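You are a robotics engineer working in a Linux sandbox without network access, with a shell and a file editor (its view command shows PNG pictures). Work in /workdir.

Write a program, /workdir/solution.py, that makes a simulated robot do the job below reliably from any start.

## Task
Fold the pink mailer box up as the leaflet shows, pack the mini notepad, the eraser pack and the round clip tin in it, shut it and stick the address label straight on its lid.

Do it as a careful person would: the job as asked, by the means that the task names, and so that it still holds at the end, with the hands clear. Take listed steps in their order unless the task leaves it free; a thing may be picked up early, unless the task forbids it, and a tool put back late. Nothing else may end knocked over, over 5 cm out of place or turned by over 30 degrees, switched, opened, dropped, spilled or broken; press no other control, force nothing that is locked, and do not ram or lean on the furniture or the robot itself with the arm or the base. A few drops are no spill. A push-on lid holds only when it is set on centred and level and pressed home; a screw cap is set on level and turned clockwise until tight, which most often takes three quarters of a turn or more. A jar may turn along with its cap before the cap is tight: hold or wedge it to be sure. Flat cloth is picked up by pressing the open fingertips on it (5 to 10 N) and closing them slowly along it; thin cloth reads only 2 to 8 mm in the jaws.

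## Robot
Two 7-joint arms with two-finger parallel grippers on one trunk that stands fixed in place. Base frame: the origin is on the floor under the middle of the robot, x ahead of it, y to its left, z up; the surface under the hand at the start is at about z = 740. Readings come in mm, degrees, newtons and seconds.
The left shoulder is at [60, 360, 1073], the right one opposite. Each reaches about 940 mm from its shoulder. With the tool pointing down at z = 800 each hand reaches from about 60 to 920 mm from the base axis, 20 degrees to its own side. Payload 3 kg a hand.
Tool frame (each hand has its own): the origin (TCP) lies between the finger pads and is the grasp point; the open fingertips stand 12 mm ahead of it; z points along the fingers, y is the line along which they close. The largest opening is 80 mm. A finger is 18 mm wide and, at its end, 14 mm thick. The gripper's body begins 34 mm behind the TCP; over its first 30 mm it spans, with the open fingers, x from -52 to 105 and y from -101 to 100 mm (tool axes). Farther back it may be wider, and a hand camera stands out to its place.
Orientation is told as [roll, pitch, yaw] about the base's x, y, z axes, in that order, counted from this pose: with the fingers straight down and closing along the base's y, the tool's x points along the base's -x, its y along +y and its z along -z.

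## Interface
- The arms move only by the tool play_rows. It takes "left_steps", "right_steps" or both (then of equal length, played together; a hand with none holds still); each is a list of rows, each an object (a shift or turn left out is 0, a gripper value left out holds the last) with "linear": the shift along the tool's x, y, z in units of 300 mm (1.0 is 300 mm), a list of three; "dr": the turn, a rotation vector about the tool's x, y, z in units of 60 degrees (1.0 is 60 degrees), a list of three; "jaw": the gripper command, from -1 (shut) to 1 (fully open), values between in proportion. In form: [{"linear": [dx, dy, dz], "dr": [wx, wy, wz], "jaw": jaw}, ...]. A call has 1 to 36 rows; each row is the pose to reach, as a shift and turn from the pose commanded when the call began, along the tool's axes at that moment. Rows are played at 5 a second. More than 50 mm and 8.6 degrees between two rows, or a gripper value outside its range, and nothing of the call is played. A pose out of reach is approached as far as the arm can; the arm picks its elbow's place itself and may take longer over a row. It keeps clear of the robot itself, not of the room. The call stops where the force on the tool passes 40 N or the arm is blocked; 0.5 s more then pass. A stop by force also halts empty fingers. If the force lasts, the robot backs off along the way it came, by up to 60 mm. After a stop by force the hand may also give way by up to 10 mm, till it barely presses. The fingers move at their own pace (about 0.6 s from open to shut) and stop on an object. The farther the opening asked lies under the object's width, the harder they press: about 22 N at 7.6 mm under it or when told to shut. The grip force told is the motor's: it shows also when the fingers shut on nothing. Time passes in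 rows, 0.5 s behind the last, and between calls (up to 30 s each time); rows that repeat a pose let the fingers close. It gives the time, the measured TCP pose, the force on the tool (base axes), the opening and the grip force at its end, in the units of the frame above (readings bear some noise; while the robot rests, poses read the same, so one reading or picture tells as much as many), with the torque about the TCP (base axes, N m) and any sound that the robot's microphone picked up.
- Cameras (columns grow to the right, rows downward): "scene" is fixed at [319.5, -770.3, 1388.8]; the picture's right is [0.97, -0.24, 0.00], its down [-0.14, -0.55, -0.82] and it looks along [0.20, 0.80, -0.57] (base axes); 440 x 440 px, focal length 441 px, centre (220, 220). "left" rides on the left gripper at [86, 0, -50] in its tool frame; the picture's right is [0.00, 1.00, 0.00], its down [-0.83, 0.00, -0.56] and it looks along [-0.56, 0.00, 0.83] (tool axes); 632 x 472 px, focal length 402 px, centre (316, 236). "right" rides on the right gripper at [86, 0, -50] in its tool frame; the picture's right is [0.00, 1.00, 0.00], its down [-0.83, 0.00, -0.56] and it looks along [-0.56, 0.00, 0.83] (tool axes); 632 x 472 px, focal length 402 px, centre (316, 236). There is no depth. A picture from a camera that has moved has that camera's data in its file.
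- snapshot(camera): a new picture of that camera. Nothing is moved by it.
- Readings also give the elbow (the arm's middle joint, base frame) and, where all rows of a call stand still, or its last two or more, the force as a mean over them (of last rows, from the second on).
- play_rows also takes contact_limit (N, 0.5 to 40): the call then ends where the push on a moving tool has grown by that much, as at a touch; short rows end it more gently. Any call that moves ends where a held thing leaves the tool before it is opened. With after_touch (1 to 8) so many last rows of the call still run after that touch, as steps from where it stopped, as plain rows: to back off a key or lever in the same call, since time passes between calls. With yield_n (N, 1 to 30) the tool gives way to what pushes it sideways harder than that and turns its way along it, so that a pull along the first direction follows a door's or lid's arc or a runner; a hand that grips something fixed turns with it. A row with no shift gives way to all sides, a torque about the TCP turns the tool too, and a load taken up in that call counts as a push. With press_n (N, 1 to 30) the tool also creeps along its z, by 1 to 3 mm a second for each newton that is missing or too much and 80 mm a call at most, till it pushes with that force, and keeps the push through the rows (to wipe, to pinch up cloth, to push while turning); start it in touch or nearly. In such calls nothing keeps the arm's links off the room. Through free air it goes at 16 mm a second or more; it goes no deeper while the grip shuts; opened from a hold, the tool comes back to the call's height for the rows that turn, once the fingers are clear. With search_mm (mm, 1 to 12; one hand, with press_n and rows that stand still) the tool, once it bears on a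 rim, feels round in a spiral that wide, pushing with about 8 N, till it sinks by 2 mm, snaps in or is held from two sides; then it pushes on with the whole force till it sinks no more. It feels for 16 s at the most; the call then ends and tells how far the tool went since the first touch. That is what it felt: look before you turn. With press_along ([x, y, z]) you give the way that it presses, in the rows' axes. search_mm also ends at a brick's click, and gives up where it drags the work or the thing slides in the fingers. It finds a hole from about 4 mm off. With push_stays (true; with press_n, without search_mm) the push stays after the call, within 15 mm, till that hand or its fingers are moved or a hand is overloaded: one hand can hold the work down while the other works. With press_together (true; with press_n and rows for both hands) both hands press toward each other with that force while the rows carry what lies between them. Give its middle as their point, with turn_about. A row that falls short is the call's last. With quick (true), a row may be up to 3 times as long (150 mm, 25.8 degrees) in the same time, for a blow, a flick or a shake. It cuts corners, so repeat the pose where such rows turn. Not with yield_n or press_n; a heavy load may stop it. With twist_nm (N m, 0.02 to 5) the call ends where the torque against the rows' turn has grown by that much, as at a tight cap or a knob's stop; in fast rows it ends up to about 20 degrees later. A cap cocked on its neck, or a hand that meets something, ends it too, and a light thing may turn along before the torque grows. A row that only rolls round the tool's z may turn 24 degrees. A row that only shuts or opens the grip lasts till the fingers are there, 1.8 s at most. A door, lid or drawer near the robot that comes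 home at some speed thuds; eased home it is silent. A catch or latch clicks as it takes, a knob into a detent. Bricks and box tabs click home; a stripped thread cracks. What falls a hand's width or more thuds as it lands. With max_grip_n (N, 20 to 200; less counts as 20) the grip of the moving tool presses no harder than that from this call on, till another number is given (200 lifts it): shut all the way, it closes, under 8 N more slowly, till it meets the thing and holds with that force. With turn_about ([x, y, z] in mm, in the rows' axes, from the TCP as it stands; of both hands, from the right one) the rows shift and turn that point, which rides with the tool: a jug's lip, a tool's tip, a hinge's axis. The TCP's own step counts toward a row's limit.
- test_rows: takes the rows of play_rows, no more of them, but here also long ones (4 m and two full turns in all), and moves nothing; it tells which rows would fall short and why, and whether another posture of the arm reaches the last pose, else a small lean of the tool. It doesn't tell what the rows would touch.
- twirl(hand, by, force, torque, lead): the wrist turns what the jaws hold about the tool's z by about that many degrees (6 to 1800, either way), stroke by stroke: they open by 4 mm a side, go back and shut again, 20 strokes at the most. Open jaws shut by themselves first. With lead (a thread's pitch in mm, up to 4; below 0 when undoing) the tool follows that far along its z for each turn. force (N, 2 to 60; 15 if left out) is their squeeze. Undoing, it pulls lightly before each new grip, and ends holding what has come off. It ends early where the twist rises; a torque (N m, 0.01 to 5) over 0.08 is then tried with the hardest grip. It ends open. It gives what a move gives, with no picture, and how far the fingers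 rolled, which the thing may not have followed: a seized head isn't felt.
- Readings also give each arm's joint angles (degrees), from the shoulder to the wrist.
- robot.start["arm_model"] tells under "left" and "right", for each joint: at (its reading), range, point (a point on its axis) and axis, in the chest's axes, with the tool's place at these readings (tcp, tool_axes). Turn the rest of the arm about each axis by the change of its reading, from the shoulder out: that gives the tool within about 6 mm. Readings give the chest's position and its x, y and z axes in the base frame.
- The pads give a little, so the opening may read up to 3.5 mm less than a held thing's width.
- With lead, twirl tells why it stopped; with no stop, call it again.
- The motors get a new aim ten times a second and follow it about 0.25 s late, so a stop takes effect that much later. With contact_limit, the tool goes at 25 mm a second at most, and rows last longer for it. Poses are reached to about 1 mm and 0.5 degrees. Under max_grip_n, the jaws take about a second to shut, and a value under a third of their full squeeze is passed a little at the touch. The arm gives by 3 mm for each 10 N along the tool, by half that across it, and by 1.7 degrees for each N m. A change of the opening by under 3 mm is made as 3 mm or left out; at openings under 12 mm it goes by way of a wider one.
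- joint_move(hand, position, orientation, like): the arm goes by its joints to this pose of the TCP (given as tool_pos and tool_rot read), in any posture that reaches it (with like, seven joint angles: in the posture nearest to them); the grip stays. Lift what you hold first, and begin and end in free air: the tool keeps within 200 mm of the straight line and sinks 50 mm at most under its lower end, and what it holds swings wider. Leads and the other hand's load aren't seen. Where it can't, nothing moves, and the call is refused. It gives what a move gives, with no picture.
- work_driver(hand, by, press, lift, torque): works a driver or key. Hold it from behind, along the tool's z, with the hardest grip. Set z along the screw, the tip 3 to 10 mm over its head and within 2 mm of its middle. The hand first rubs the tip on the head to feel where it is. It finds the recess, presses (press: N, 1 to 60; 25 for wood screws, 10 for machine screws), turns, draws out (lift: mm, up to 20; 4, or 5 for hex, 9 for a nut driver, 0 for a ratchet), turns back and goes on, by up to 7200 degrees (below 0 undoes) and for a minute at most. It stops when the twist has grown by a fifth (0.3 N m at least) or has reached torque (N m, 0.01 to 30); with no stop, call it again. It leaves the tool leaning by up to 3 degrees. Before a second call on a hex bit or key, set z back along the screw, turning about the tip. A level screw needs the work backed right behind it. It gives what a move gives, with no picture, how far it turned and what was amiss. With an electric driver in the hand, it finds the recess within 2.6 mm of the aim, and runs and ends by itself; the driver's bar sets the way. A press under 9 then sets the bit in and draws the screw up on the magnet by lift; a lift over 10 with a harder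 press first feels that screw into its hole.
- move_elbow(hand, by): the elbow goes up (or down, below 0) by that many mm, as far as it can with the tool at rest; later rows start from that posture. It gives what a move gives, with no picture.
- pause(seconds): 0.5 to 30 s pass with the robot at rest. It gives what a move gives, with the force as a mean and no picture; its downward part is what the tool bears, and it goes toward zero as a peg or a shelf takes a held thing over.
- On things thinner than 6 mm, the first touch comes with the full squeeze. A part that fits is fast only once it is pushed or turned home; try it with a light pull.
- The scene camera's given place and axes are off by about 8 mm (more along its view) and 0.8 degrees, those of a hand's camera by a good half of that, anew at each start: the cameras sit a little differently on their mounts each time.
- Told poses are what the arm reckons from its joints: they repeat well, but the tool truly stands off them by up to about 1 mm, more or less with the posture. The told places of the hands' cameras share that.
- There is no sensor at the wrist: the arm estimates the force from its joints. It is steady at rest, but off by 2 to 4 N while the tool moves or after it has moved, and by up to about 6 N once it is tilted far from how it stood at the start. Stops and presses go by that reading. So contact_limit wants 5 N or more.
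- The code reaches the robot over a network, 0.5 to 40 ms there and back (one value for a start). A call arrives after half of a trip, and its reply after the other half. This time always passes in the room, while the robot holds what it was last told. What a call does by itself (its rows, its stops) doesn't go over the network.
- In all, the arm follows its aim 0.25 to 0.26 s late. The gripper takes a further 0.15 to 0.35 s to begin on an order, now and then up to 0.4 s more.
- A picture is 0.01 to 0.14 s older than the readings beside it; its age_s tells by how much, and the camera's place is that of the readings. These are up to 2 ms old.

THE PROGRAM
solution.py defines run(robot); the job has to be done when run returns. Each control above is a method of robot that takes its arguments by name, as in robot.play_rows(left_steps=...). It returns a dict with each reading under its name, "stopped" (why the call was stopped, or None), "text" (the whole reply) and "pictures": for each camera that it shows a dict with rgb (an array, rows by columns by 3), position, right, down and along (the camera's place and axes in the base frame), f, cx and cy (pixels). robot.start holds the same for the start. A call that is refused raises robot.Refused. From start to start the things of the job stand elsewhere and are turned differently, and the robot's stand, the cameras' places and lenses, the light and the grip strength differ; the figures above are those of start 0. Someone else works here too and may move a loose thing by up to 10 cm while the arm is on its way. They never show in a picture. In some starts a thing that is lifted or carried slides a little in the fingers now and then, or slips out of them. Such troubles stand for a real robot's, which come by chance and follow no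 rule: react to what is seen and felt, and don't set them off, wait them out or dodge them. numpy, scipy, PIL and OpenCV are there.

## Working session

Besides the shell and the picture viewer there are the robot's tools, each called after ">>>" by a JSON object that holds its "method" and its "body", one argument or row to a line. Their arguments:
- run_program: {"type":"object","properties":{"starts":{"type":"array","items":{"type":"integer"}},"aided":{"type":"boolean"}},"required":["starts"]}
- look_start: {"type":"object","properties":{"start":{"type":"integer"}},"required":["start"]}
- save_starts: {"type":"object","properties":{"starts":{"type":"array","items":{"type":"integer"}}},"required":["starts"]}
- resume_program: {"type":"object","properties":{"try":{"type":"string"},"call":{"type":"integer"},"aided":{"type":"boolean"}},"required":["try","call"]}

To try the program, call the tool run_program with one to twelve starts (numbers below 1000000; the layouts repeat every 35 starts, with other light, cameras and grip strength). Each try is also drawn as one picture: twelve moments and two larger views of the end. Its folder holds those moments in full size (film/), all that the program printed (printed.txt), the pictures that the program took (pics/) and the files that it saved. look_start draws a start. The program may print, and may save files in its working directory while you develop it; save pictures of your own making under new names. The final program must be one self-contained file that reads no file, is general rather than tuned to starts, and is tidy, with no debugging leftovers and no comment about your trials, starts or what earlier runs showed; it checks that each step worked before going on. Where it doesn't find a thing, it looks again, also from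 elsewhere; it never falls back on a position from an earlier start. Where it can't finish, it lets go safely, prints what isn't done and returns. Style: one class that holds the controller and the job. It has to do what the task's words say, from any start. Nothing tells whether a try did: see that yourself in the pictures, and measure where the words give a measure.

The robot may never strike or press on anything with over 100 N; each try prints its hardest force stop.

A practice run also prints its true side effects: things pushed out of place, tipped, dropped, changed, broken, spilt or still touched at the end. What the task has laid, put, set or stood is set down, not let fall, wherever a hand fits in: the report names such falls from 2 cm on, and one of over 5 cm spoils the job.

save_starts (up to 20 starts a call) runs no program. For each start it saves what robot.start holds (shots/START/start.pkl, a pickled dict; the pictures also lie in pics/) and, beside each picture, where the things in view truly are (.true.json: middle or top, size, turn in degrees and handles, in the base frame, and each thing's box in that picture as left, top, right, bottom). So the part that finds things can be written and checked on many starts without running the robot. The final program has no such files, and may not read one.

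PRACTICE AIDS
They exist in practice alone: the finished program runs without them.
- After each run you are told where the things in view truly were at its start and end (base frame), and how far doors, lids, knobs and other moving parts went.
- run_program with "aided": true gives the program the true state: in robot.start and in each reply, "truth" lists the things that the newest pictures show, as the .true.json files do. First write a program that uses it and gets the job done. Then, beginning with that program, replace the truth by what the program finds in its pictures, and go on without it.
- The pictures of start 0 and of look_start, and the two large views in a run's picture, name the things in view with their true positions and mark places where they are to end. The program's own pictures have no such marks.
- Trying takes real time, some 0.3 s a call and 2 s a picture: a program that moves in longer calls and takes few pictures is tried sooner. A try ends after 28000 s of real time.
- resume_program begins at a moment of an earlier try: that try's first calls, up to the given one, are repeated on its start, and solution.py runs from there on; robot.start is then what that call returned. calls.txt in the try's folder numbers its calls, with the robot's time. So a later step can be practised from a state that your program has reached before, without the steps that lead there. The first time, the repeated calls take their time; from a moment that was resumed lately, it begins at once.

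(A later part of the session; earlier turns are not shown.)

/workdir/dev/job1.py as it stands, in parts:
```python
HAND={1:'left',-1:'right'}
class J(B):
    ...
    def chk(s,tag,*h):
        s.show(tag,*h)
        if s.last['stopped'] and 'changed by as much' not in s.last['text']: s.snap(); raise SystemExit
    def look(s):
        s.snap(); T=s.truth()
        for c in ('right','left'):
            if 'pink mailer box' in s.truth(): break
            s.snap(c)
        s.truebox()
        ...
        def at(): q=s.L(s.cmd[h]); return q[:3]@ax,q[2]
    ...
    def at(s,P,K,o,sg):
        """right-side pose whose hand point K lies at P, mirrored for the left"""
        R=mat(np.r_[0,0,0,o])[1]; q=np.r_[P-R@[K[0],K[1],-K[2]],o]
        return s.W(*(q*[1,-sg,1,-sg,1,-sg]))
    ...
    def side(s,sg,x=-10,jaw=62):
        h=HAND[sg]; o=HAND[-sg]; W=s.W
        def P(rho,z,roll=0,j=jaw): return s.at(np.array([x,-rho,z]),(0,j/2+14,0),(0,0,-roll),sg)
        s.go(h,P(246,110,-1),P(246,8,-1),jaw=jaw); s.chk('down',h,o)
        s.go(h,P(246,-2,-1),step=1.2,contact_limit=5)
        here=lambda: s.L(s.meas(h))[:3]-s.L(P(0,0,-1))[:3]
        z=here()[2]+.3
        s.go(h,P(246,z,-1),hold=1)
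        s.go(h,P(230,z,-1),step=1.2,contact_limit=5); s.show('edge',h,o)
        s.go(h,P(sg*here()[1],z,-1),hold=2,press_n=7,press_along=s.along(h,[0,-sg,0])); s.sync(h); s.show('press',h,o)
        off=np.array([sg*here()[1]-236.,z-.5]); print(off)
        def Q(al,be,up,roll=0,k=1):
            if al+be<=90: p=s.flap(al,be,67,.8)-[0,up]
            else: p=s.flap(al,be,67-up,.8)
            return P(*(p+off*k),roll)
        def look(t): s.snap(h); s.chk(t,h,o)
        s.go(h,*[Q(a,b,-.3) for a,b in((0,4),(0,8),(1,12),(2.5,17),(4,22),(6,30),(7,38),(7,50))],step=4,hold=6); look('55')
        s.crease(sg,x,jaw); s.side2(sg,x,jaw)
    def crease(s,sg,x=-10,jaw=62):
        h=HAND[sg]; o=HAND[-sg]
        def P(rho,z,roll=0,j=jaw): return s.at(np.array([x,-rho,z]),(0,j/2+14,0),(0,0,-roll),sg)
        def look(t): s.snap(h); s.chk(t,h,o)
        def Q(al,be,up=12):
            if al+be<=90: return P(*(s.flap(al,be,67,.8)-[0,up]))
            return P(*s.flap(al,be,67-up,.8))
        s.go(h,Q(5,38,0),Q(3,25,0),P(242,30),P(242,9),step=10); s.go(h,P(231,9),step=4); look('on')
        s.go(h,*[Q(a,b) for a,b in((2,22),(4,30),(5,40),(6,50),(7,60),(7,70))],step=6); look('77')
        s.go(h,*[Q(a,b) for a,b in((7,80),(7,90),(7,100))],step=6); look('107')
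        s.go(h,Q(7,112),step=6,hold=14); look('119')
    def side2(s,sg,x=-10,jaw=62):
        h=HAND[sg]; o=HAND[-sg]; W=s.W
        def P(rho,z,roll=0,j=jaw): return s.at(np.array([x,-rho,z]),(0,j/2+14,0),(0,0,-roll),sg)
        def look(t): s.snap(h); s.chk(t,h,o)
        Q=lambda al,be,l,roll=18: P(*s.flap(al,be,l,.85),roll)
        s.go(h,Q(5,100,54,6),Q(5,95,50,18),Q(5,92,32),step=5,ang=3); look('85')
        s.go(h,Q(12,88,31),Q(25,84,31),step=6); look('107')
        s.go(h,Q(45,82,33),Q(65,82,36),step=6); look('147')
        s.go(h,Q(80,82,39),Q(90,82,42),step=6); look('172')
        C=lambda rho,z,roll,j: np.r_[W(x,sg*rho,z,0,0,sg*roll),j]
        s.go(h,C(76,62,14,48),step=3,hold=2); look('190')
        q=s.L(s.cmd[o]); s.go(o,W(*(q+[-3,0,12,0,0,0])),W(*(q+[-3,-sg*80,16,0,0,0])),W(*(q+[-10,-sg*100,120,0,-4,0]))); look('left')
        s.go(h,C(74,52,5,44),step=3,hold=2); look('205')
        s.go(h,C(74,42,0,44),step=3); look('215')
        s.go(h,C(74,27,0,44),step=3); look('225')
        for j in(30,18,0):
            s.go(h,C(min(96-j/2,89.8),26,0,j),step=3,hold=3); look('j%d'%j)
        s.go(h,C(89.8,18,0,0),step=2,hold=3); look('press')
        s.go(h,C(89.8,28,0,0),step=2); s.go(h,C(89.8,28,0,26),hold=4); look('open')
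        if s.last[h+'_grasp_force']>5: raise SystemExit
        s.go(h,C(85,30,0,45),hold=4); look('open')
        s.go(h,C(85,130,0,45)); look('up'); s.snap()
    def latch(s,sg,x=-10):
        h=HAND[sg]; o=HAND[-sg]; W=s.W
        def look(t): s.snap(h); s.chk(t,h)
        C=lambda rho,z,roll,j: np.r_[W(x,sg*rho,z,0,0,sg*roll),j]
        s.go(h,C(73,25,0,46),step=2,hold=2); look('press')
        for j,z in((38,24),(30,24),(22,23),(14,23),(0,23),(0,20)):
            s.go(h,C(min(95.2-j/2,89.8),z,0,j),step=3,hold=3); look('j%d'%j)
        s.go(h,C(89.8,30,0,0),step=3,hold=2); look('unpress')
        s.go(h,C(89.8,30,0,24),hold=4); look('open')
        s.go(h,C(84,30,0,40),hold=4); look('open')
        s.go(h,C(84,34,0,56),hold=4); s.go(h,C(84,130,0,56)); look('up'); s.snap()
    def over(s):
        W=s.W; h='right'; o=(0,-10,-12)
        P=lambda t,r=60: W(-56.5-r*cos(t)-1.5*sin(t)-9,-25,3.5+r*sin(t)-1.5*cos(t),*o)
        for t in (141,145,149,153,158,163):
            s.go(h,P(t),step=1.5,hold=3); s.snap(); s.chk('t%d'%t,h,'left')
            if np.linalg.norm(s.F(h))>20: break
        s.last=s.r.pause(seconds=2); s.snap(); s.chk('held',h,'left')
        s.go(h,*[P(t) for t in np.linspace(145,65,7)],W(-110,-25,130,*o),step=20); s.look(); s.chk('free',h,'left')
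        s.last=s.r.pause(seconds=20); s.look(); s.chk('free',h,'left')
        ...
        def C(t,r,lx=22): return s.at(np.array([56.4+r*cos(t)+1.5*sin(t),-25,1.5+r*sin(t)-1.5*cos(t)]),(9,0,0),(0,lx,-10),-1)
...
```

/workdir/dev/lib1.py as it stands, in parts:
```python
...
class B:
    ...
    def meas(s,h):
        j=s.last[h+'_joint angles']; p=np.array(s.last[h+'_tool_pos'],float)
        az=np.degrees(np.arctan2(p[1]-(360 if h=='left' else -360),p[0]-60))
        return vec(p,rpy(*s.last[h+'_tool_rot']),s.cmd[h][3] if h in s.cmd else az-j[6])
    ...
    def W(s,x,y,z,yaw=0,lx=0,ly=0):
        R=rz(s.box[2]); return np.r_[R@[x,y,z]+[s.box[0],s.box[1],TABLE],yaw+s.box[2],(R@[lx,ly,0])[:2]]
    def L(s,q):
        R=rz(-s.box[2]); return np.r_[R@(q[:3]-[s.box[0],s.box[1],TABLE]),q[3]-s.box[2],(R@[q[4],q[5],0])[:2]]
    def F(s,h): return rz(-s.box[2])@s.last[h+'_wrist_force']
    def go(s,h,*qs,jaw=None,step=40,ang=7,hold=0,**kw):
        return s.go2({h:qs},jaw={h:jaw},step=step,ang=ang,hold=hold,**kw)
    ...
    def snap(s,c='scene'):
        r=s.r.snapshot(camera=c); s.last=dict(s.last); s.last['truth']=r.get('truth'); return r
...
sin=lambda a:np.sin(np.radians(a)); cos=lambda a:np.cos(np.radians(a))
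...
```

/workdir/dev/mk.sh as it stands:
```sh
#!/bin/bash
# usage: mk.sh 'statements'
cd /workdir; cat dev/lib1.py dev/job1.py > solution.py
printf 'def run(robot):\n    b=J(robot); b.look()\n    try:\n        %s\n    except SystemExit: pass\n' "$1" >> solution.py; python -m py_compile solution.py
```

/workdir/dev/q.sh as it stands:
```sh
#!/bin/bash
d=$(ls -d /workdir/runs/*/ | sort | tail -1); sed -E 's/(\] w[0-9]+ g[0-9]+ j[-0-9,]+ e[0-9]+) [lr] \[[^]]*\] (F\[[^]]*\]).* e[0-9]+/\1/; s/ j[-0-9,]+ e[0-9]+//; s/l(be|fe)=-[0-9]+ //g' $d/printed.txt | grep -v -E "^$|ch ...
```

>>> {"method": "resume_program", "body": {
  "try": "048_start0",
  "call": 161,
  "aided": true
}}

```text
start 0: the program ran to its end; ended at 348 s after 44 calls; force stops 0; side effects: none; picture: runs/051_start0/film.png
truly, at the start (base frame, mm): pink mailer box middle [461.0, -8.0, 741.0], turned -100.0 degrees; mini notepad middle [459.0, 330.0, 748.0], turned -101.0 degrees; pink mailer box inside top [464.0, -9.0, 743.0], turned -100.0 degrees; eraser pack middle [623.0, 186.0, 748.0], turned -102.0 degrees; round clip tin middle [407.0, 236.0, 748.0], turned 23.0 degrees; address label middle [624.0, -355.0, 815.0], turned -104.0 degrees; pink mailer box right lid wing middle [619.0, -146.0, 741.0], turned to 0.0 degrees (shut 90.0, open 0.0); pink mailer box right back ear middle [528.0, -137.0, 741.0], turned to 0.0 degrees (shut 90.0, open 0.0); pink mailer box lid middle [638.0, -40.0, 741.0], turned to -0.0 degrees (shut 90.0, open 0.0); pink mailer box right outer wall middle [438.0, -134.0, 741.0], turned to -0.0 degrees (shut 90.0, open 0.0); pink mailer box back wall middle [550.0, -24.0, 741.0], turned to -0.0 degrees (shut 90.0, open 0.0); pink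 mailer box right wall top middle [431.0, -171.0, 741.0], turned to 0.0 degrees (shut 90.0, open 0.0); label feeder middle [666.0, -365.0, 777.0], turned -104.0 degrees; pink mailer box right inner wall middle [424.0, -208.0, 741.0], turned to 0.0 degrees (shut 90.0, open 0.0); pink mailer box tuck flap middle [722.0, -56.0, 741.0], turned to -0.0 degrees (shut 90.0, open 0.0); pink mailer box right front ear middle [352.0, -105.0, 741.0], turned to -0.0 degrees (shut 90.0, open 0.0)
truly, at the end (base frame, mm): pink mailer box middle [450.0, -31.0, 742.0], turned -110.0 degrees; pink mailer box inside top [454.0, -32.0, 743.0], turned -110.0 degrees; eraser pack middle [623.0, 186.0, 748.0], turned -102.0 degrees; round clip tin middle [396.0, 239.0, 748.0], turned 25.0 degrees; address label middle [624.0, -355.0, 815.0], turned -104.0 degrees; pink mailer box right lid wing middle [479.0, -156.0, 865.0], turned to 0.1 degrees (shut 90.0, open 0.0); pink mailer box lid middle [516.0, -54.0, 865.0], turned to 4.2 degrees (shut 90.0, open 0.0); pink mailer box right front ear middle [388.0, -103.0, 776.0], turned to 90.8 degrees (shut 90.0, open 0.0); pink mailer box right back ear middle [453.0, -129.0, 778.0], turned to 87.0 degrees (shut 90.0, open 0.0); pink mailer box tuck flap middle [520.0, -56.0, 950.0], turned to 1.0 degrees (shut 90.0, open 0.0); pink mailer box left front ear middle [426.0, 99.0, 774.0], turned to -18.4 degrees (shut 90.0, open 0.0); pink mailer box right inner wall middle [396.0, -179.0, 784.0], turned to 1.2 degrees (shut 90.0, open 0.0); pink mailer box front wall middle [395.0, -10.0, 776.0], turned to 85.6 degrees (shut 90.0, open 0.0); pink mailer box left inner wall middle [520.0, 160.0, 742.0], turned to 0.3 degrees (shut 90.0,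 open 0.0); pink mailer box back wall middle [508.0, -52.0, 776.0], turned to 82.0 degrees (shut 90.0, open 0.0); pink mailer box left wall top middle [507.0, 125.0, 742.0], turned to 0.4 degrees (shut 90.0, open 0.0)
truly, parts that move: pink mailer box right lid wing turns from 90 (shut) to 0 (open) degrees: 0 at the start, 0 to 0.1 on the way, 0.1 at the end; pink mailer box right back ear turns from 90 (shut) to 0 (open) degrees: 0 at the start, 0 to 99.3 on the way, 87 at the end; pink mailer box lid turns from 90 (shut) to 0 (open) degrees: -0 at the start, -0 to 4.2 on the way, 4.2 at the end; pink mailer box right outer wall turns from 90 (shut) to 0 (open) degrees: -0 at the start, -0 to 13.7 on the way, 1.2 at the end; pink mailer box back wall turns from 90 (shut) to 0 (open) degrees: -0 at the start, -0 to 88.7 on the way, 82 at the end; pink mailer box right wall top turns from 90 (shut) to 0 (open) degrees: 0 at the start, 0 to 157.9 on the way, 93.9 at the end; pink mailer box right inner wall turns from 90 (shut) to 0 (open) degrees: 0 at the start, 0 to 14.7 on the way, 1.2 at the end; pink mailer box tuck flap turns from 90 (shut) to 0 (open) degrees: -0 at the start, -0 to 1.1 on the way, 1 at the end
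1 riw=8 row=4 rwt=129 box[443 -9.0 741],-11,0
329.6 left r [-10.0 -76 62 -0 0.3 -14.2] F[-2.6 0 0.4] w48 g0 j104,75,-12 e399 l [-22.5 199 113 -1.0 -3.7 -0] F[-1.0 0.4 0] w76 g0 j-58,36,52 e597 bw=88 fw=88 lfe=-18 ld=4 rbe=87 rfe=91 riw=7 rwt=129 box[442 -6.0 741],-11,0
331.6 205 r [-9.7 -74 52 -0 0 -5.0] F[-1.8 2.0 0.5] w44 g0 j96,74,-6 e383 l [-22.4 199 114 -1.1 -3.7 -0] F[-0.5 0.5 0] w76 g0 j-58,36,52 e597 bw=87 fw=88 lbe=-20 lfe=-18 rbe=87 rfe=91 riw=7 rwt=134 box[442 -6.0 741],-11,0
333.0 215 r [-9.7 -73 42 -0 0 -0] F[-0.9 2.1 0.5] w44 g0 j92,74,-2 e371 l [-22.5 199 114 -1.1 -3.7 -0] F[-0.9 0.4 0.4] w76 g0 j-58,36,52 e597 bw=87 fw=88 lbe=-20 lfe=-18 rbe=87 rfe=91 riw=7 rwt=142 box[441 -12.0 741],-10,0
334.6 225 r [-10.1 -73 27.4 -0 0 -0] F[-1.7 1.6 2.5] w44 g0 j94,73,-3 e363 l [-22.4 199 114 -1.1 -3.7 -0] F[-0.7 0.6 0.5] w76 g0 j-58,36,52 e597 bw=86 fw=88 lbe=-20 lfe=-18 rbe=96 rfe=99 riw=8 rwt=154 box[440 -19.0 741],-11,0
336.3 j30 r [-10.2 -80 26.1 -0 0 -0] F[-0.6 3.2 0.6] w30 g0 j95,73,-3 e363 l [-22.4 199 114 -1.1 -3.7 -0] F[-0.7 0.7 0.4] w76 g0 j-58,36,52 e597 bw=86 fw=87 lbe=-20 lfe=-18 rbe=97 rfe=100 riw=7 rwt=155 box[440 -19.0 741],-11,0
338.1 j18 r [-10.4 -86 26.2 -0 0 0] F[-1.1 2.3 1.1] w18 g0 j95,73,-4 e364 l [-22.4 199 114 -1.1 -3.7 -0] F[-0.7 0.6 0.4] w76 g0 j-58,36,52 e597 bw=85 fw=86 lbe=-20 lfe=-18 rbe=97 rfe=100 riw=7 rwt=156 box[440 -20.0 741],-11,0
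339.5 j0 r [-10.5 -89 25.5 -0 0 0] F[-1.3 1.9 1.4] w3 g22 j95,73,-4 e364 l [-22.4 199 114 -1.1 -3.7 -0] F[-0.7 0.7 0.4] w76 g0 j-58,36,52 e597 bw=84 fw=86 lbe=-20 lfe=-18 rbe=98 rfe=100 riw=7 rwt=156 box[453 -22.0 742],-21,0
341.4 press r [-8.8 -89 23.2 -0 0.3 0] F[0.7 2.7 13.1] w3 g22 j95,73,-5 e364 l [-22.5 200 114 -1.1 -3.7 -0] F[-0.7 0.5 0.4] w76 g0 j-58,36,52 e597 bw=84 fw=89 lbe=-20 lfe=-18 rbe=99 rfe=100 riw=7 rwt=158 box[453 -22.0 741],-21,0
344.9 open r [-9.7 -89 28.0 -0 0 0] F[-0.9 2.8 0] w26 g0 j95,73,-4 e363 l [-22.4 199 114 -1.1 -3.7 -0] F[-0.8 0.7 0.4] w76 g0 j-58,36,52 e597 bw=82 fw=86 lbe=-20 lfe=-18 rbe=95 rfe=95 riw=6 rwt=154 box[451 -28.0 741],-20,0
346.5 open r [-9.9 -84 30 -0 -0 -0.3] F[0 1.0 -0] w45 g0 j95,73,-4 e365 l [-22.4 199 114 -1.1 -3.7 -0] F[-0.8 0.6 0.4] w76 g0 j-58,36,52 e597 bw=82 fw=86 lbe=-20 lfe=-18 rbe=93 rfe=94 riw=6 rwt=154 box[450 -31 741],-20,0
347.7 up r [-9.8 -84 130 -0 -0 -0.4] F[-1.3 1.3 -0.3] w44 g0 j82,80,-2 e402 l [-22.4 199 113 -1.1 -3.7 -0] F[-0.6 0.6 0.3] w76 g0 j-58,36,52 e597 bw=82 fw=86 lfe=-18 ld=4 rbe=87 rfe=91 box[450 -31 742],-20,0
```

```bash
cd /workdir; dev/q.sh 1 11
```

```text
305.5 on r [-10.4 -277 8.9 -0 -0 0] F[-3.6 -3.5 2.6] w60 g0 bw=89 fw=88 rbe=87 rwt=16 box[443 -9.0 741],-11,0
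309.5 77 r [-10.5 -226 69 0 -0 -0] F[-1.7 1.0 0.8] w62 g0 bw=89 fw=88 rbe=87 riw=13 row=7 rwt=58 box[443 -9.0 741],-11,0
311.5 107 r [-10.1 -193 70 0 -0 -0] F[-0.5 -1.8 0] w62 g0 bw=89 fw=88 rbe=87 rfe=91 riw=12 row=7 rwt=88 box[443 -9.0 741],-11,0
315.4 119 r [-10.4 -180 66 0 -0 -0] F[-1.3 -0.8 1.3] w62 g0 bw=89 fw=88 rbe=87 rfe=91 riw=10 row=7 rwt=101 box[443 -9.0 741],-11,0
318.6 85 r [-10.4 -203 32 -0 0 -18.3] F[-1.2 0.4 0] w62 g0 bw=89 fw=88 rbe=87 rfe=91 riw=5 rwt=90 box[443 -9.0 741],-11,0
320.2 107 r [-9.8 -189 53 0 0 -18.1] F[-2.3 0.4 -1.1] w62 g0 bw=89 fw=88 ld=4 rbe=87 rfe=91 riw=6 row=14 rwt=90 box[443 -9.0 741],-11,0
323.2 147 r [-9.9 -131 75 -0 0 -18.1] F[-1.4 -0.4 -2.2] w62 g0 bw=89 fw=88 rbe=87 rfe=91 riw=5 row=3 rwt=85 box[443 -9.0 741],-11,0
325.5 172 r [-10.0 -88 66 -0 0 -18.1] F[-0.8 0.5 -0.3] w62 g0 bw=89 fw=88 rbe=87 rfe=91 riw=8 row=9 rwt=120 box[443 -9.0 741],-11,0
327.5 190 r [-10.1 -77 63 -0 0 -14.8] F[-1.5 -3.9 2.4] w48 g0 bw=89 fw=88 rbe=87 rfe=91 riw=8 row=4 rwt=129 box[443 -9.0 741],-11,0
329.6 left r [-10.0 -76 62 -0 0.3 -14.2] F[-2.6 0 0.4] w48 g0 bw=88 fw=88 ld=4 rbe=87 rfe=91 riw=7 rwt=129 box[442 -6.0 741],-11,0
331.6 205 r [-9.7 -74 52 -0 0 -5.0] F[-1.8 2.0 0.5] w44 g0 bw=87 fw=88 rbe=87 rfe=91 riw=7 rwt=134 box[442 -6.0 741],-11,0
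```

```bash
cd /workdir; python - <<'E'
s=open('dev/job1.py').read()
a=s.index("        s.go(h,*[Q(a,b) for a,b in((2,22)"); b=s.index("    def side2(")
s=s[:a]+"""        s.go(h,*[Q(a,b) for a,b in((2,22),(6,32),(14,38),(25,40))],step=8); look('25')
        s.go(h,*[Q(a,b) for a,b in((38,40),(50,40))],step=8); look('50')
"""+s[b:]
a=s.index("        s.go(h,Q(5,100,54,6)"); b=s.index("        C=lambda rho,z,roll,j: np.r_[W(x,sg*rho,z,0,0,sg*roll),j]\n        s.go(h,C(76")
s=s[:a]+"""        s.go(h,Q(62,38,54,6),Q(75,36,52,12),step=8,ang=3); look('75')
        s.go(h,Q(90,35,50),step=8); look('90')
        s.go(h,Q(90,55,46),Q(90,82,42),step=6); look('172')
"""+s[b:]
open('dev/job1.py','w').write(s)
E
dev/mk.sh "b.crease(-1); b.side2(-1)"
```

```text
(no output)
```

>>> {"method": "resume_program", "body": {
  "try": "048_start0",
  "call": 161,
  "aided": true
}}

```text
start 0: the program ran to its end; ended at 340 s after 40 calls; force stops 0; side effects: none; picture: runs/052_start0/film.png
truly, at the start (base frame, mm): pink mailer box middle [461.0, -8.0, 741.0], turned -100.0 degrees; mini notepad middle [459.0, 330.0, 748.0], turned -101.0 degrees; pink mailer box inside top [464.0, -9.0, 743.0], turned -100.0 degrees; eraser pack middle [623.0, 186.0, 748.0], turned -102.0 degrees; round clip tin middle [407.0, 236.0, 748.0], turned 23.0 degrees; address label middle [624.0, -355.0, 815.0], turned -104.0 degrees; pink mailer box right lid wing middle [619.0, -146.0, 741.0], turned to 0.0 degrees (shut 90.0, open 0.0); pink mailer box right back ear middle [528.0, -137.0, 741.0], turned to 0.0 degrees (shut 90.0, open 0.0); pink mailer box lid middle [638.0, -40.0, 741.0], turned to -0.0 degrees (shut 90.0, open 0.0); pink mailer box right outer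 wall middle [438.0, -134.0, 741.0], turned to -0.0 degrees (shut 90.0, open 0.0); pink mailer box back wall middle [550.0, -24.0, 741.0], turned to -0.0 degrees (shut 90.0, open 0.0); pink mailer box right wall top middle [431.0, -171.0, 741.0], turned to 0.0 degrees (shut 90.0, open 0.0); label feeder middle [666.0, -365.0, 777.0], turned -104.0 degrees; pink mailer box right inner wall middle [424.0, -208.0, 741.0], turned to 0.0 degrees (shut 90.0, open 0.0); pink mailer box tuck flap middle [722.0, -56.0, 741.0], turned to -0.0 degrees (shut 90.0, open 0.0); pink mailer box right front ear middle [352.0, -105.0, 741.0], turned to -0.0 degrees (shut 90.0, open 0.0)
truly, at the end (base frame, mm): pink mailer box middle [438.0, 9.0, 742.0], turned -100.0 degrees; pink mailer box inside top [442.0, 8.0, 743.0], turned -100.0 degrees; eraser pack middle [623.0, 186.0, 748.0], turned -102.0 degrees; round clip tin middle [396.0, 239.0, 748.0], turned 25.0 degrees; address label middle [624.0, -355.0, 815.0], turned -104.0 degrees; pink mailer box right inner wall middle [420.0, -94.0, 817.0], turned to 44.4 degrees (shut 90.0, open 0.0); pink mailer box right lid wing middle [484.0, -109.0, 865.0], turned to 0.1 degrees (shut 90.0, open 0.0); pink mailer box right wall top middle [414.0, -125.0, 798.0], turned to 58.0 degrees (shut 90.0, open 0.0); pink mailer box left lid wing middle [522.0, 103.0, 865.0], turned to 0.1 degrees (shut 90.0, open 0.0); pink mailer box right front ear middle [390.0, -75.0, 775.0], turned to 88.7 degrees (shut 90.0, open 0.0); pink mailer box right back ear middle [456.0, -87.0, 777.0], turned to 87.1 degrees (shut 90.0, open 0.0); pink mailer box right outer wall middle [418.0, -105.0, 768.0], turned to 51.0 degrees (shut 90.0, open 0.0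); pink mailer box lid middle [503.0, -3.0, 865.0], turned to 4.0 degrees (shut 90.0, open 0.0); pink mailer box left front ear middle [394.0, 132.0, 774.0], turned to -18.4 degrees (shut 90.0, open 0.0); pink mailer box left outer wall middle [461.0, 134.0, 741.0], turned to -0.0 degrees (shut 90.0, open 0.0); pink mailer box tuck flap middle [506.0, -4.0, 951.0], turned to 1.0 degrees (shut 90.0, open 0.0)
truly, parts that move: pink mailer box right lid wing turns from 90 (shut) to 0 (open) degrees: 0 at the start, 0 to 0.1 on the way, 0.1 at the end; pink mailer box right back ear turns from 90 (shut) to 0 (open) degrees: 0 at the start, 0 to 90 on the way, 87.1 at the end; pink mailer box lid turns from 90 (shut) to 0 (open) degrees: -0 at the start, -0 to 4.2 on the way, 4 at the end; pink mailer box right outer wall turns from 90 (shut) to 0 (open) degrees: -0 at the start, -0 to 90.4 on the way, 51 at the end; pink mailer box back wall turns from 90 (shut) to 0 (open) degrees: -0 at the start, -0 to 88.7 on the way, 83.9 at the end; pink mailer box right wall top turns from 90 (shut) to 0 (open) degrees: 0 at the start, 0 to 99.2 on the way, 58 at the end; pink mailer box right inner wall turns from 90 (shut) to 0 (open) degrees: 0 at the start, 0 to 84.5 on the way, 44.4 at the end; pink mailer box tuck flap turns from 90 (shut) to 0 (open) degrees: -0 at the start, -0 to 1.1 on the way, 1 at the end
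.0 199 113 -1.0 -3.9 -0] F[-1.3 1.4 -0.9] w76 g0 j-58,36,52 e597 bw=88 fw=88 lbe=-20 lfe=-18 ld=4 rbe=90 rfe=91 riw=7 row=90 rwt=90 box[443 -8.0 741],-11,0
322.6 205 r [-9.4 -74 53 -0 -0 -5.1] F[-1.8 1.6 2.3] w44 g0 j97,75,-6 e375 l [-22.6 199 113 -1.0 -3.8 -0] F[-1.9 1.7 -0.7] w76 g0 j-58,36,52 e597 bw=88 fw=88 lbe=-20 lfe=-18 rbe=90 rfe=91 riw=18 row=90 rwt=99 box[443 -8.0 741],-11,0
324.0 215 r [-10.1 -73 43 -0 -0 -0.4] F[-1.5 1.9 1.6] w44 g0 j93,75,-3 e365 l [-22.6 199 113 -1.0 -3.8 -0] F[-1.9 1.8 -0.6] w76 g0 j-58,36,52 e597 bw=88 fw=88 lbe=-20 lfe=-18 rbe=90 rfe=90 riw=31 row=90 rwt=99 box[443 -8.0 741],-11,0
325.6 225 r [-9.8 -74 27.6 -0 -0 -0.4] F[-0.9 2.0 2.7] w44 g0 j95,74,-3 e360 l [-22.6 199 113 -1.0 -3.8 -0] F[-1.8 1.7 -0.6] w76 g0 j-58,36,52 e597 bw=88 fw=88 lbe=-20 lfe=-18 rbe=90 rfe=90 riw=43 row=90 rwt=99 box[443 -9.0 741],-11,0
327.3 j30 r [-10.1 -81 25.9 -0 0 0] F[-1.0 1.5 2.6] w29 g1 j95,74,-3 e360 l [-22.5 199 113 -1.0 -3.8 -0] F[-1.9 1.7 -0.5] w76 g0 j-58,36,52 e597 bw=88 fw=88 lbe=-20 lfe=-18 rbe=90 rfe=90 riw=58 row=90 rwt=99 box[443 -10.0 741],-11,0
329.1 j18 r [-10.3 -86 26.2 -0 -0 -0.6] F[-1.8 2.1 3.0] w23 g13 j96,74,-4 e362 l [-22.6 199 113 -1.0 -3.8 -0] F[-1.8 1.7 -0.5] w76 g0 j-58,36,52 e597 bw=88 fw=88 lbe=-20 lfe=-18 rbe=89 rfe=89 riw=67 row=89 rwt=96 box[442 -12.0 741],-11,0
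330.5 j0 r [-9.8 -89 26.4 -0 -0 -0.9] F[-0.7 2.1 3.2] w21 g18 j96,74,-5 e359 l [-22.6 199 113 -1.0 -3.8 -0] F[-1.7 1.6 -0.6] w76 g0 j-58,36,52 e597 bw=88 fw=88 lbe=-20 lfe=-18 rbe=89 rfe=89 riw=75 row=89 rwt=90 box[443 -13.0 741],-11,0
332.9 press r [-9.8 -89 26.4 -0 -0 -0.8] F[-4.8 1.3 23.7] w21 g21 j96,74,-5 e359 l [-22.9 199 113 -1.0 -3.8 -0] F[-1.9 1.7 -0.6] w76 g0 j-58,36,52 e597 bw=88 fw=88 lbe=-20 lfe=-18 rbe=90 rfe=90 riw=77 row=90 rwt=88 box[443 -13.0 741],-11,0
336.2 open r [-9.9 -89 27.5 -0 -0 -0] F[-1.6 0.8 -0.5] w24 g1 j95,74,-4 e360 l [-22.5 199 113 -1.0 -3.8 -0] F[-1.8 1.7 -0.6] w76 g0 j-58,36,52 e597 bw=88 fw=88 lbe=-20 lfe=-18 rbe=89 rfe=89 riw=76 row=89 rwt=87 box[443 -15.0 742],-11,0
337.8 open r [-9.9 -85 29.7 -0 -0 -0] F[-2.2 0.6 0.9] w46 g0 j95,74,-4 e361 l [-22.6 199 113 -1.0 -3.8 -0] F[-1.8 1.7 -0.6] w76 g0 j-58,36,52 e597 bw=88 fw=88 lbe=-20 lfe=-18 rbe=89 rfe=89 riw=63 row=88 rwt=82 box[443 -15.0 741],-11,0
339.5 up r [-9.9 -85 130 -0 0.4 -0.3] F[-0 2.7 0.7] w43 g0 j82,81,-2 e399 l [-22.3 199 113 -1.0 -3.8 -0] F[-1.8 1.9 -0.8] w76 g0 j-58,36,52 e597 lbe=-20 lfe=-18 ld=4 rbe=87 rfe=89 riw=44 row=51 rwt=58 box[438 9.0 742],-10,0
```

```bash
cd /workdir; dev/q.sh 1 9
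```

```text
305.5 on r [-10.3 -277 8.6 0 -0 -0] F[-3.1 -3.1 1.9] w61 g0 bw=89 fw=88 rbe=87 rwt=17 box[443 -9.0 741],-11,0
308.6 25 r [-10.5 -234 84 0 0 0] F[-1.0 0.9 -0.6] w62 g0 bw=89 fw=88 rbe=87 riw=8 row=25 rwt=32 box[443 -9.0 741],-11,0
310.8 50 r [-10.1 -185 116 0 0 0] F[-2.7 -0.3 -0] w62 g0 bw=89 fw=88 ld=4 rbe=87 rfe=91 riw=9 row=49 rwt=33 box[443 -9.0 741],-11,0
313.0 75 r [-9.9 -135 114 0 0 -12.2] F[0 0.6 1.3] w62 g0 bw=88 fw=88 rbe=88 rfe=91 riw=9 row=72 rwt=34 box[443 -9.0 741],-11,0
314.6 90 r [-10.8 -105 105 -0 0 -18.1] F[-2.4 1.4 -0] w62 g0 bw=88 fw=88 rbe=89 rfe=91 riw=9 row=86 rwt=34 box[443 -9.0 741],-11,0
316.7 172 r [-10.5 -88 67 -0 -0 -18.1] F[-0.7 1.9 2.2] w62 g0 bw=88 fw=88 ld=4 rbe=89 rfe=91 riw=11 row=87 rwt=77 box[443 -9.0 741],-11,0
318.7 190 r [-10.5 -77 63 0 0 -15.0] F[-0.6 -3.6 1.3] w48 g0 bw=88 fw=88 ld=4 rbe=90 rfe=91 riw=9 row=90 rwt=87 box[443 -9.0 741],-11,0
320.7 left r [-9.7 -76 62 0 0 -14.2] F[-1.3 1.9 1.3] w48 g0 bw=88 fw=88 ld=4 rbe=90 rfe=91 riw=7 row=90 rwt=90 box[443 -8.0 741],-11,0
322.6 205 r [-9.4 -74 53 -0 -0 -5.1] F[-1.8 1.6 2.3] w44 g0 bw=88 fw=88 rbe=90 rfe=91 riw=18 row=90 rwt=99 box[443 -8.0 741],-11,0
```

```bash
cd /workdir; awk '$2>323 && $2<329' runs/048_start0/calls.txt; python - <<'E'
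s=open('dev/job1.py').read()
a=s.index("    def latch("); b=s.index("    def over(")
s=s[:a]+"""    def latch(s,sg,x=-10):
        h=HAND[sg]; o=HAND[-sg]; W=s.W
        def look(t): s.snap(h); s.chk(t,h)
        C=lambda rho,z,roll,j: np.r_[W(x,sg*rho,z,0,0,sg*roll),j]
        s.go(h,C(89.8,30,0,9),step=3,hold=3); look('j9')
        for z in(24,20,16,13):
            s.go(h,C(89.8,z,0,9),step=2,hold=3); look('z%d'%z)
            if s.F(h)[2]>28: break
        s.go(h,C(89.8,z,0,0),step=2,hold=4); look('shut')
        s.go(h,C(89.8,z,0,9),step=2,hold=4); look('j9')
        s.go(h,C(89.8,30,0,9),step=3,hold=2); look('unpress')
        s.go(h,C(89.8,30,0,24),hold=4); look('open')
        s.go(h,C(84,30,0,40),hold=4); look('open')
        s.go(h,C(84,130,0,40)); look('up'); s.snap()
"""+s[b:]
open('dev/job1.py','w').write(s)
E
dev/mk.sh "b.latch(-1)"
```

```text
181 323.1 s play_rows
182 323.1 s snapshot
183 324.9 s play_rows
184 324.9 s snapshot
185 326.5 s play_rows
186 326.5 s snapshot
187 328.2 s play_rows
188 328.3 s snapshot
```

>>> {"method": "resume_program", "body": {
  "try": "048_start0",
  "call": 185,
  "aided": true
}}

```text
start 0: the program ran to its end; ended at 330 s after 6 calls; force stops 0; side effects: order box right side is still touched; order box right inner is still touched; order box right roll is still touched; picture: runs/053_start0/film.png
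truly, at the start (base frame, mm): pink mailer box middle [461.0, -8.0, 741.0], turned -100.0 degrees; mini notepad middle [459.0, 330.0, 748.0], turned -101.0 degrees; pink mailer box inside top [464.0, -9.0, 743.0], turned -100.0 degrees; eraser pack middle [623.0, 186.0, 748.0], turned -102.0 degrees; round clip tin middle [407.0, 236.0, 748.0], turned 23.0 degrees; address label middle [624.0, -355.0, 815.0], turned -104.0 degrees; pink mailer box right lid wing middle [619.0, -146.0, 741.0], turned to 0.0 degrees (shut 90.0, open 0.0); pink mailer box right back ear middle [528.0, -137.0, 741.0], turned to 0.0 degrees (shut 90.0, open 0.0); pink mailer box lid middle [638.0, -40.0, 741.0], turned to -0.0 degrees (shut 90.0, open 0.0); pink mailer box right outer wall middle [438.0, -134.0, 741.0], turned to -0.0 degrees (shut 90.0, open 0.0); pink mailer box back wall middle [550.0, -24.0, 741.0], turned to -0.0 degrees (shut 90.0, open 0.0); pink mailer box right wall top middle [431.0, -171.0, 741.0], turned to 0.0 degrees (shut 90.0, open 0.0); label feeder middle [666.0, -365.0, 777.0], turned -104.0 degrees; pink mailer box right inner wall middle [424.0, -208.0, 741.0], turned to 0.0 degrees (shut 90.0, open 0.0); pink mailer box tuck flap middle [722.0, -56.0, 741.0], turned to -0.0 degrees (shut 90.0, open 0.0); pink mailer box right front ear middle [352.0, -105.0, 741.0], turned to -0.0 degrees (shut 90.0, open 0.0)
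truly, at the end (base frame, mm): pink mailer box middle [446.0, -9.0, 742.0], turned -101.0 degrees; eraser pack middle [623.0, 186.0, 748.0], turned -102.0 degrees; address label middle [624.0, -355.0, 815.0], turned -104.0 degrees; pink mailer box right inner wall middle [429.0, -94.0, 780.0], turned to 119.0 degrees (shut 90.0, open 0.0); pink mailer box right outer wall middle [428.0, -101.0, 776.0], turned to 90.3 degrees (shut 90.0, open 0.0); pink mailer box right front ear middle [397.0, -91.0, 775.0], turned to 90.0 degrees (shut 90.0, open 0.0); pink mailer box right wall top middle [428.0, -98.0, 812.0], turned to 59.9 degrees (shut 90.0, open 0.0); pink mailer box front wall middle [389.0, 2.0, 776.0], turned to 88.2 degrees (shut 90.0, open 0.0); pink mailer box right lid wing middle [483.0, -126.0, 865.0], turned to 0.1 degrees (shut 90.0, open 0.0); pink mailer box back wall middle [503.0, -21.0, 776.0], turned to 87.2 degrees (shut 90.0, open 0.0); pink mailer box left inner wall middle [485.0, 190.0, 742.0], turned to 0.4 degrees (shut 90.0, open 0.0); pink mailer box left front ear middle [403.0, 115.0, 774.0], turned to -18.4 degrees (shut 90.0, open 0.0); pink mailer box lid middle [503.0, -21.0, 865.0], turned to 4.1 degrees (shut 90.0, open 0.0); pink mailer box left outer wall middle [470.0, 116.0, 742.0], turned to 0.1 degrees (shut 90.0, open 0.0); pink mailer box left back ear middle [533.0, 89.0, 774.0], turned to -19.8 degrees (shut 90.0, open 0.0); pink mailer box tuck flap middle [501.0, -20.0, 951.0], turned to 1.1 degrees (shut 90.0, open 0.0)
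truly, parts that move: pink mailer box right lid wing turns from 90 (shut) to 0 (open) degrees: 0 at the start, 0 to 0.1 on the way, 0.1 at the end; pink mailer box right back ear turns from 90 (shut) to 0 (open) degrees: 0 at the start, 0 to 90 on the way, 90 at the end; pink mailer box lid turns from 90 (shut) to 0 (open) degrees: -0 at the start, -0 to 4.1 on the way, 4.1 at the end; pink mailer box right outer wall turns from 90 (shut) to 0 (open) degrees: -0 at the start, -0 to 90.4 on the way, 90.3 at the end; pink mailer box back wall turns from 90 (shut) to 0 (open) degrees: -0 at the start, -0 to 88.7 on the way, 87.2 at the end; pink mailer box right wall top turns from 90 (shut) to 0 (open) degrees: 0 at the start, 0 to 59.9 on the way, 59.9 at the end; pink mailer box right inner wall turns from 90 (shut) to 0 (open) degrees: 0 at the start, 0 to 123.9 on the way, 119 at the end; pink mailer box tuck flap turns from 90 (shut) to 0 (open) degrees: -0 at the start, -0 to 1.1 on the way, 1.1 at the end
327.9 j9 r [-10.2 -90 29.8 0 0 0] F[-1.6 0 1.5] w11 g8 j95,74,-5 e363 bw=87 fw=88 lbe=-20 lfe=-18 ld=4 rfe=90 riw=123 row=90 rwt=53 box[445 -10.0 741],-11,0
   | stopped in row 6 (right hand): the held thing left the tool; the commanded pose is now the measured one
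330.4 z24 r [-9.7 -90 28.7 0 -0.4 -0] F[-1.8 0.5 0.3] w9 g2 j95,73,-5 e363 bw=87 fw=88 lbe=-20 lfe=-18 ld=4 rfe=90 riw=119 row=90 rwt=60 box[446 -9.0 741],-11,0
```

```bash
cd /workdir; python - <<'E'
s=open('dev/job1.py').read()
s=s.replace("if s.last['stopped'] and 'changed by as much' not in s.last['text']:","if s.last['stopped'] and 'changed by as much' not in s.last['text'] and 'held thing left' not in s.last['text']:")
open('dev/job1.py','w').write(s)
E
dev/mk.sh "b.latch(-1)"
```

```text
(no output)
```

>>> {"method": "resume_program", "body": {
  "try": "048_start0",
  "call": 185,
  "aided": true
}}

```text
start 0: the program ran to its end; ended at 345 s after 22 calls; force stops 0; side effects: none; picture: runs/054_start0/film.png
truly, at the start (base frame, mm): pink mailer box middle [461.0, -8.0, 741.0], turned -100.0 degrees; mini notepad middle [459.0, 330.0, 748.0], turned -101.0 degrees; pink mailer box inside top [464.0, -9.0, 743.0], turned -100.0 degrees; eraser pack middle [623.0, 186.0, 748.0], turned -102.0 degrees; round clip tin middle [407.0, 236.0, 748.0], turned 23.0 degrees; address label middle [624.0, -355.0, 815.0], turned -104.0 degrees; pink mailer box right lid wing middle [619.0, -146.0, 741.0], turned to 0.0 degrees (shut 90.0, open 0.0); pink mailer box right back ear middle [528.0, -137.0, 741.0], turned to 0.0 degrees (shut 90.0, open 0.0); pink mailer box lid middle [638.0, -40.0, 741.0], turned to -0.0 degrees (shut 90.0, open 0.0); pink mailer box right outer wall middle [438.0, -134.0, 741.0], turned to -0.0 degrees (shut 90.0, open 0.0); pink mailer box back wall middle [550.0, -24.0, 741.0], turned to -0.0 degrees (shut 90.0, open 0.0); pink mailer box right wall top middle [431.0, -171.0, 741.0], turned to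 0.0 degrees (shut 90.0, open 0.0); label feeder middle [666.0, -365.0, 777.0], turned -104.0 degrees; pink mailer box right inner wall middle [424.0, -208.0, 741.0], turned to 0.0 degrees (shut 90.0, open 0.0); pink mailer box tuck flap middle [722.0, -56.0, 741.0], turned to -0.0 degrees (shut 90.0, open 0.0); pink mailer box right front ear middle [352.0, -105.0, 741.0], turned to -0.0 degrees (shut 90.0, open 0.0)
truly, at the end (base frame, mm): pink mailer box middle [446.0, -9.0, 741.0], turned -101.0 degrees; mini notepad middle [459.0, 330.0, 748.0], turned -101.0 degrees; pink mailer box inside top [450.0, -10.0, 743.0], turned -101.0 degrees; eraser pack middle [623.0, 186.0, 748.0], turned -102.0 degrees; round clip tin middle [396.0, 239.0, 748.0], turned 25.0 degrees; address label middle [624.0, -355.0, 815.0], turned -104.0 degrees; pink mailer box right wall top middle [428.0, -98.0, 811.0], turned to 80.7 degrees (shut 90.0, open 0.0); pink mailer box right lid wing middle [482.0, -126.0, 865.0], turned to 0.1 degrees (shut 90.0, open 0.0); pink mailer box right inner wall middle [429.0, -94.0, 778.0], turned to 98.6 degrees (shut 90.0, open 0.0); pink mailer box right outer wall middle [428.0, -101.0, 776.0], turned to 89.6 degrees (shut 90.0, open 0.0); pink mailer box right front ear middle [396.0, -92.0, 776.0], turned to 89.5 degrees (shut 90.0, open 0.0); pink mailer box lid middle [503.0, -21.0, 865.0], turned to 4.1 degrees (shut 90.0, open 0.0); pink mailer box left lid wing middle [523.0, 85.0, 865.0], turned to 0.1 degrees (shut 90.0, open 0.0); pink mailer box left inner wall middle [485.0, 190.0, 742.0], turned to 0.3 degrees (shut 90.0, open 0.0); pink mailer box tuck flap middle [500.0, -20.0, 951.0], turned to 1.0 degrees (shut 90.0,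 open 0.0); pink mailer box left wall top middle [478.0, 153.0, 742.0], turned to 0.4 degrees (shut 90.0, open 0.0)
truly, parts that move: pink mailer box right lid wing turns from 90 (shut) to 0 (open) degrees: 0 at the start, 0 to 0.1 on the way, 0.1 at the end; pink mailer box right back ear turns from 90 (shut) to 0 (open) degrees: 0 at the start, 0 to 0 on the way, 0 at the end; pink mailer box lid turns from 90 (shut) to 0 (open) degrees: -0 at the start, -0 to 4.1 on the way, 4.1 at the end; pink mailer box right outer wall turns from 90 (shut) to 0 (open) degrees: -0 at the start, -0 to 90.4 on the way, 89.6 at the end; pink mailer box back wall turns from 90 (shut) to 0 (open) degrees: -0 at the start, -0 to 87.5 on the way, 87.5 at the end; pink mailer box right wall top turns from 90 (shut) to 0 (open) degrees: 0 at the start, 0 to 82 on the way, 80.7 at the end; pink mailer box right inner wall turns from 90 (shut) to 0 (open) degrees: 0 at the start, 0 to 123.9 on the way, 98.6 at the end; pink mailer box tuck flap turns from 90 (shut) to 0 (open) degrees: -0 at the start, -0 to 1 on the way, 1 at the end
328.0 j9 r [-10.1 -90 29.9 0 0 0] F[-1.8 -0.5 0.7] w11 g8 j95,74,-5 e363 bw=87 fw=88 lfe=-18 rfe=90 riw=123 row=90 rwt=53 box[445 -10.0 741],-11,0
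   | stopped in row 6 (right hand): the held thing left the tool; the commanded pose is now the measured one
330.4 z24 r [-9.7 -90 28.8 0 -0.4 -0] F[-2.6 0.3 -0.9] w10 g2 j95,73,-5 e363 bw=87 fw=88 lfe=-18 rfe=90 riw=119 row=90 rwt=60 box[446 -9.0 742],-11,0
332.6 z20 r [-9.7 -90 28.0 0 -0.5 -0] F[-6.4 -0.7 19.7] w10 g3 j95,73,-5 e364 bw=87 fw=88 lfe=-18 rfe=90 riw=109 row=90 rwt=69 box[446 -9.0 742],-11,0
334.2 z16 r [-9.6 -90 27.9 0 -0.6 -0] F[-8.5 -1.7 30] w10 g4 j95,73,-5 e364 bw=87 fw=88 lfe=-18 rfe=90 riw=109 row=90 rwt=70 box[446 -9.0 741],-11,0
336.1 shut r [-9.1 -89 27.9 -0 -0.5 -0] F[-1.6 0.3 28.1] w10 g22 j95,73,-5 e364 bw=87 fw=88 lfe=-18 rfe=90 riw=109 row=90 rwt=69 box[447 -9.0 742],-11,0
338.3 j9 r [-8.7 -89 28.3 -0 -0.5 -0] F[-1.0 -0.3 2.4] w9 g2 j95,73,-5 e365 bw=87 fw=87 lfe=-18 rfe=90 riw=114 row=90 rwt=66 box[447 -9.0 741],-11,0
   | heard: click, click
340.2 unpress r [-10.3 -90 29.8 -0 -0 -0] F[-1.0 1.6 -0.8] w9 g2 j94,73,-5 e369 bw=87 fw=88 lfe=-18 rfe=90 riw=98 row=90 rwt=82 box[446 -10.0 743],-11,1
342.2 open r [-10.3 -90 29.8 -0 -0 -0] F[-1.1 1.6 0] w23 g0 j94,73,-5 e369 bw=88 fw=88 lfe=-18 rfe=90 riw=99 row=90 rwt=81 box[446 -9.0 741],-11,0
343.8 open r [-10.1 -84 30 -0 -0 -0] F[-1.7 1.1 -1.0] w40 g0 j94,73,-4 e369 bw=88 fw=88 lfe=-18 rfe=90 riw=99 row=90 rwt=81 box[446 -9.0 741],-11,0
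345.0 up r [-10.2 -84 130 -0 -0 -0] F[-1.0 1.5 -1.1] w40 g0 j82,80,-2 e404 ld=4 rfe=90 riw=99 row=90 rwt=81 box[446 -9.0 741],-11,0
```

```bash
cd /workdir; python - <<'E'
s=open('dev/job1.py').read()
a=s.index("        off=np.array([sg*here()[1]-236."); b=s.index("    def latch(")
s=s[:a]+'''        s.side2(sg,x,jaw)
    def chain(s,al,t,i,l):
        d=lambda t:np.array([cos(t),sin(t)])
        return np.array([93.2,1.5])+69.1*d(al)+6.8*d(al+t)+l*d(al+t+i)-1.5*d(al+t+i+90)
    def side2(s,sg,x=-10,jaw=62):
        h=HAND[sg]; o=HAND[-sg]; W=s.W
        def P(rho,z,roll=0,j=jaw): return s.at(np.array([x,-rho,z]),(0,j/2+14,0),(0,0,-roll),sg)
        def look(t): s.snap(h); s.chk(t,h,o)
        here=s.L(s.meas(h))[:3]-s.L(P(0,0,-1))[:3]
        off=np.array([sg*here[1]-236.,here[2]-.5]); print(off)
        E=lambda t,i,pre,dn: P(*(s.chain(0,t,i,67-pre)-[0,dn]+off))
        s.go(h,E(2,2,0,-.3),E(4,4,0,-.3),E(7,7,0,-.3),E(10,10,1,0),E(13,14,2.5,0),step=3); look('27')
        s.go(h,E(14,22,4,0),E(15,30,4,1),step=3); look('45')
        s.go(h,E(17,38,4,4),E(20,48,3,8),step=4); look('68')
        s.go(h,E(22,58,2,12),E(25,66,0,15),step=4); look('90')
        Q=lambda al,t,i,l,roll=18: P(*s.chain(al,t,i,l),roll)
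        s.go(h,Q(10,22,62,51,3),Q(25,20,56,50,8),step=6); look('a25')
        s.go(h,Q(45,20,54,48,15),Q(65,20,54,46),step=8,ang=3); look('a65')
        s.go(h,Q(80,20,54,44),Q(90,22,58,42),step=8); look('a90')
        C=lambda rho,z,roll,j: np.r_[W(x,sg*rho,z,0,0,sg*roll),j]
        s.go(h,C(76,62,14,48),step=3,hold=2); look('190')
        q=s.L(s.cmd[o]); s.go(o,W(*(q+[-3,0,12,0,0,0])),W(*(q+[-3,-sg*80,16,0,0,0])),W(*(q+[-10,-sg*100,120,0,-4,0])))
        s.go(h,C(74,52,5,44),C(74,42,0,44),C(74,31,0,44),step=3); look('225')
        for j in(30,18,7):
            s.go(h,C(min(96-j/2,89.8),31,0,j),step=3,hold=2); look('j%d'%j)
        for z in(24,20,16,13):
            s.go(h,C(89.8,z,0,7),step=2,hold=2); look('z%d'%z)
            if s.F(h)[2]>30 or 'click' in s.last['text']: break
'''+s[b:]
open('dev/job1.py','w').write(s)
E
dev/mk.sh "b.side2(-1)"
```

```text
(no output)
```

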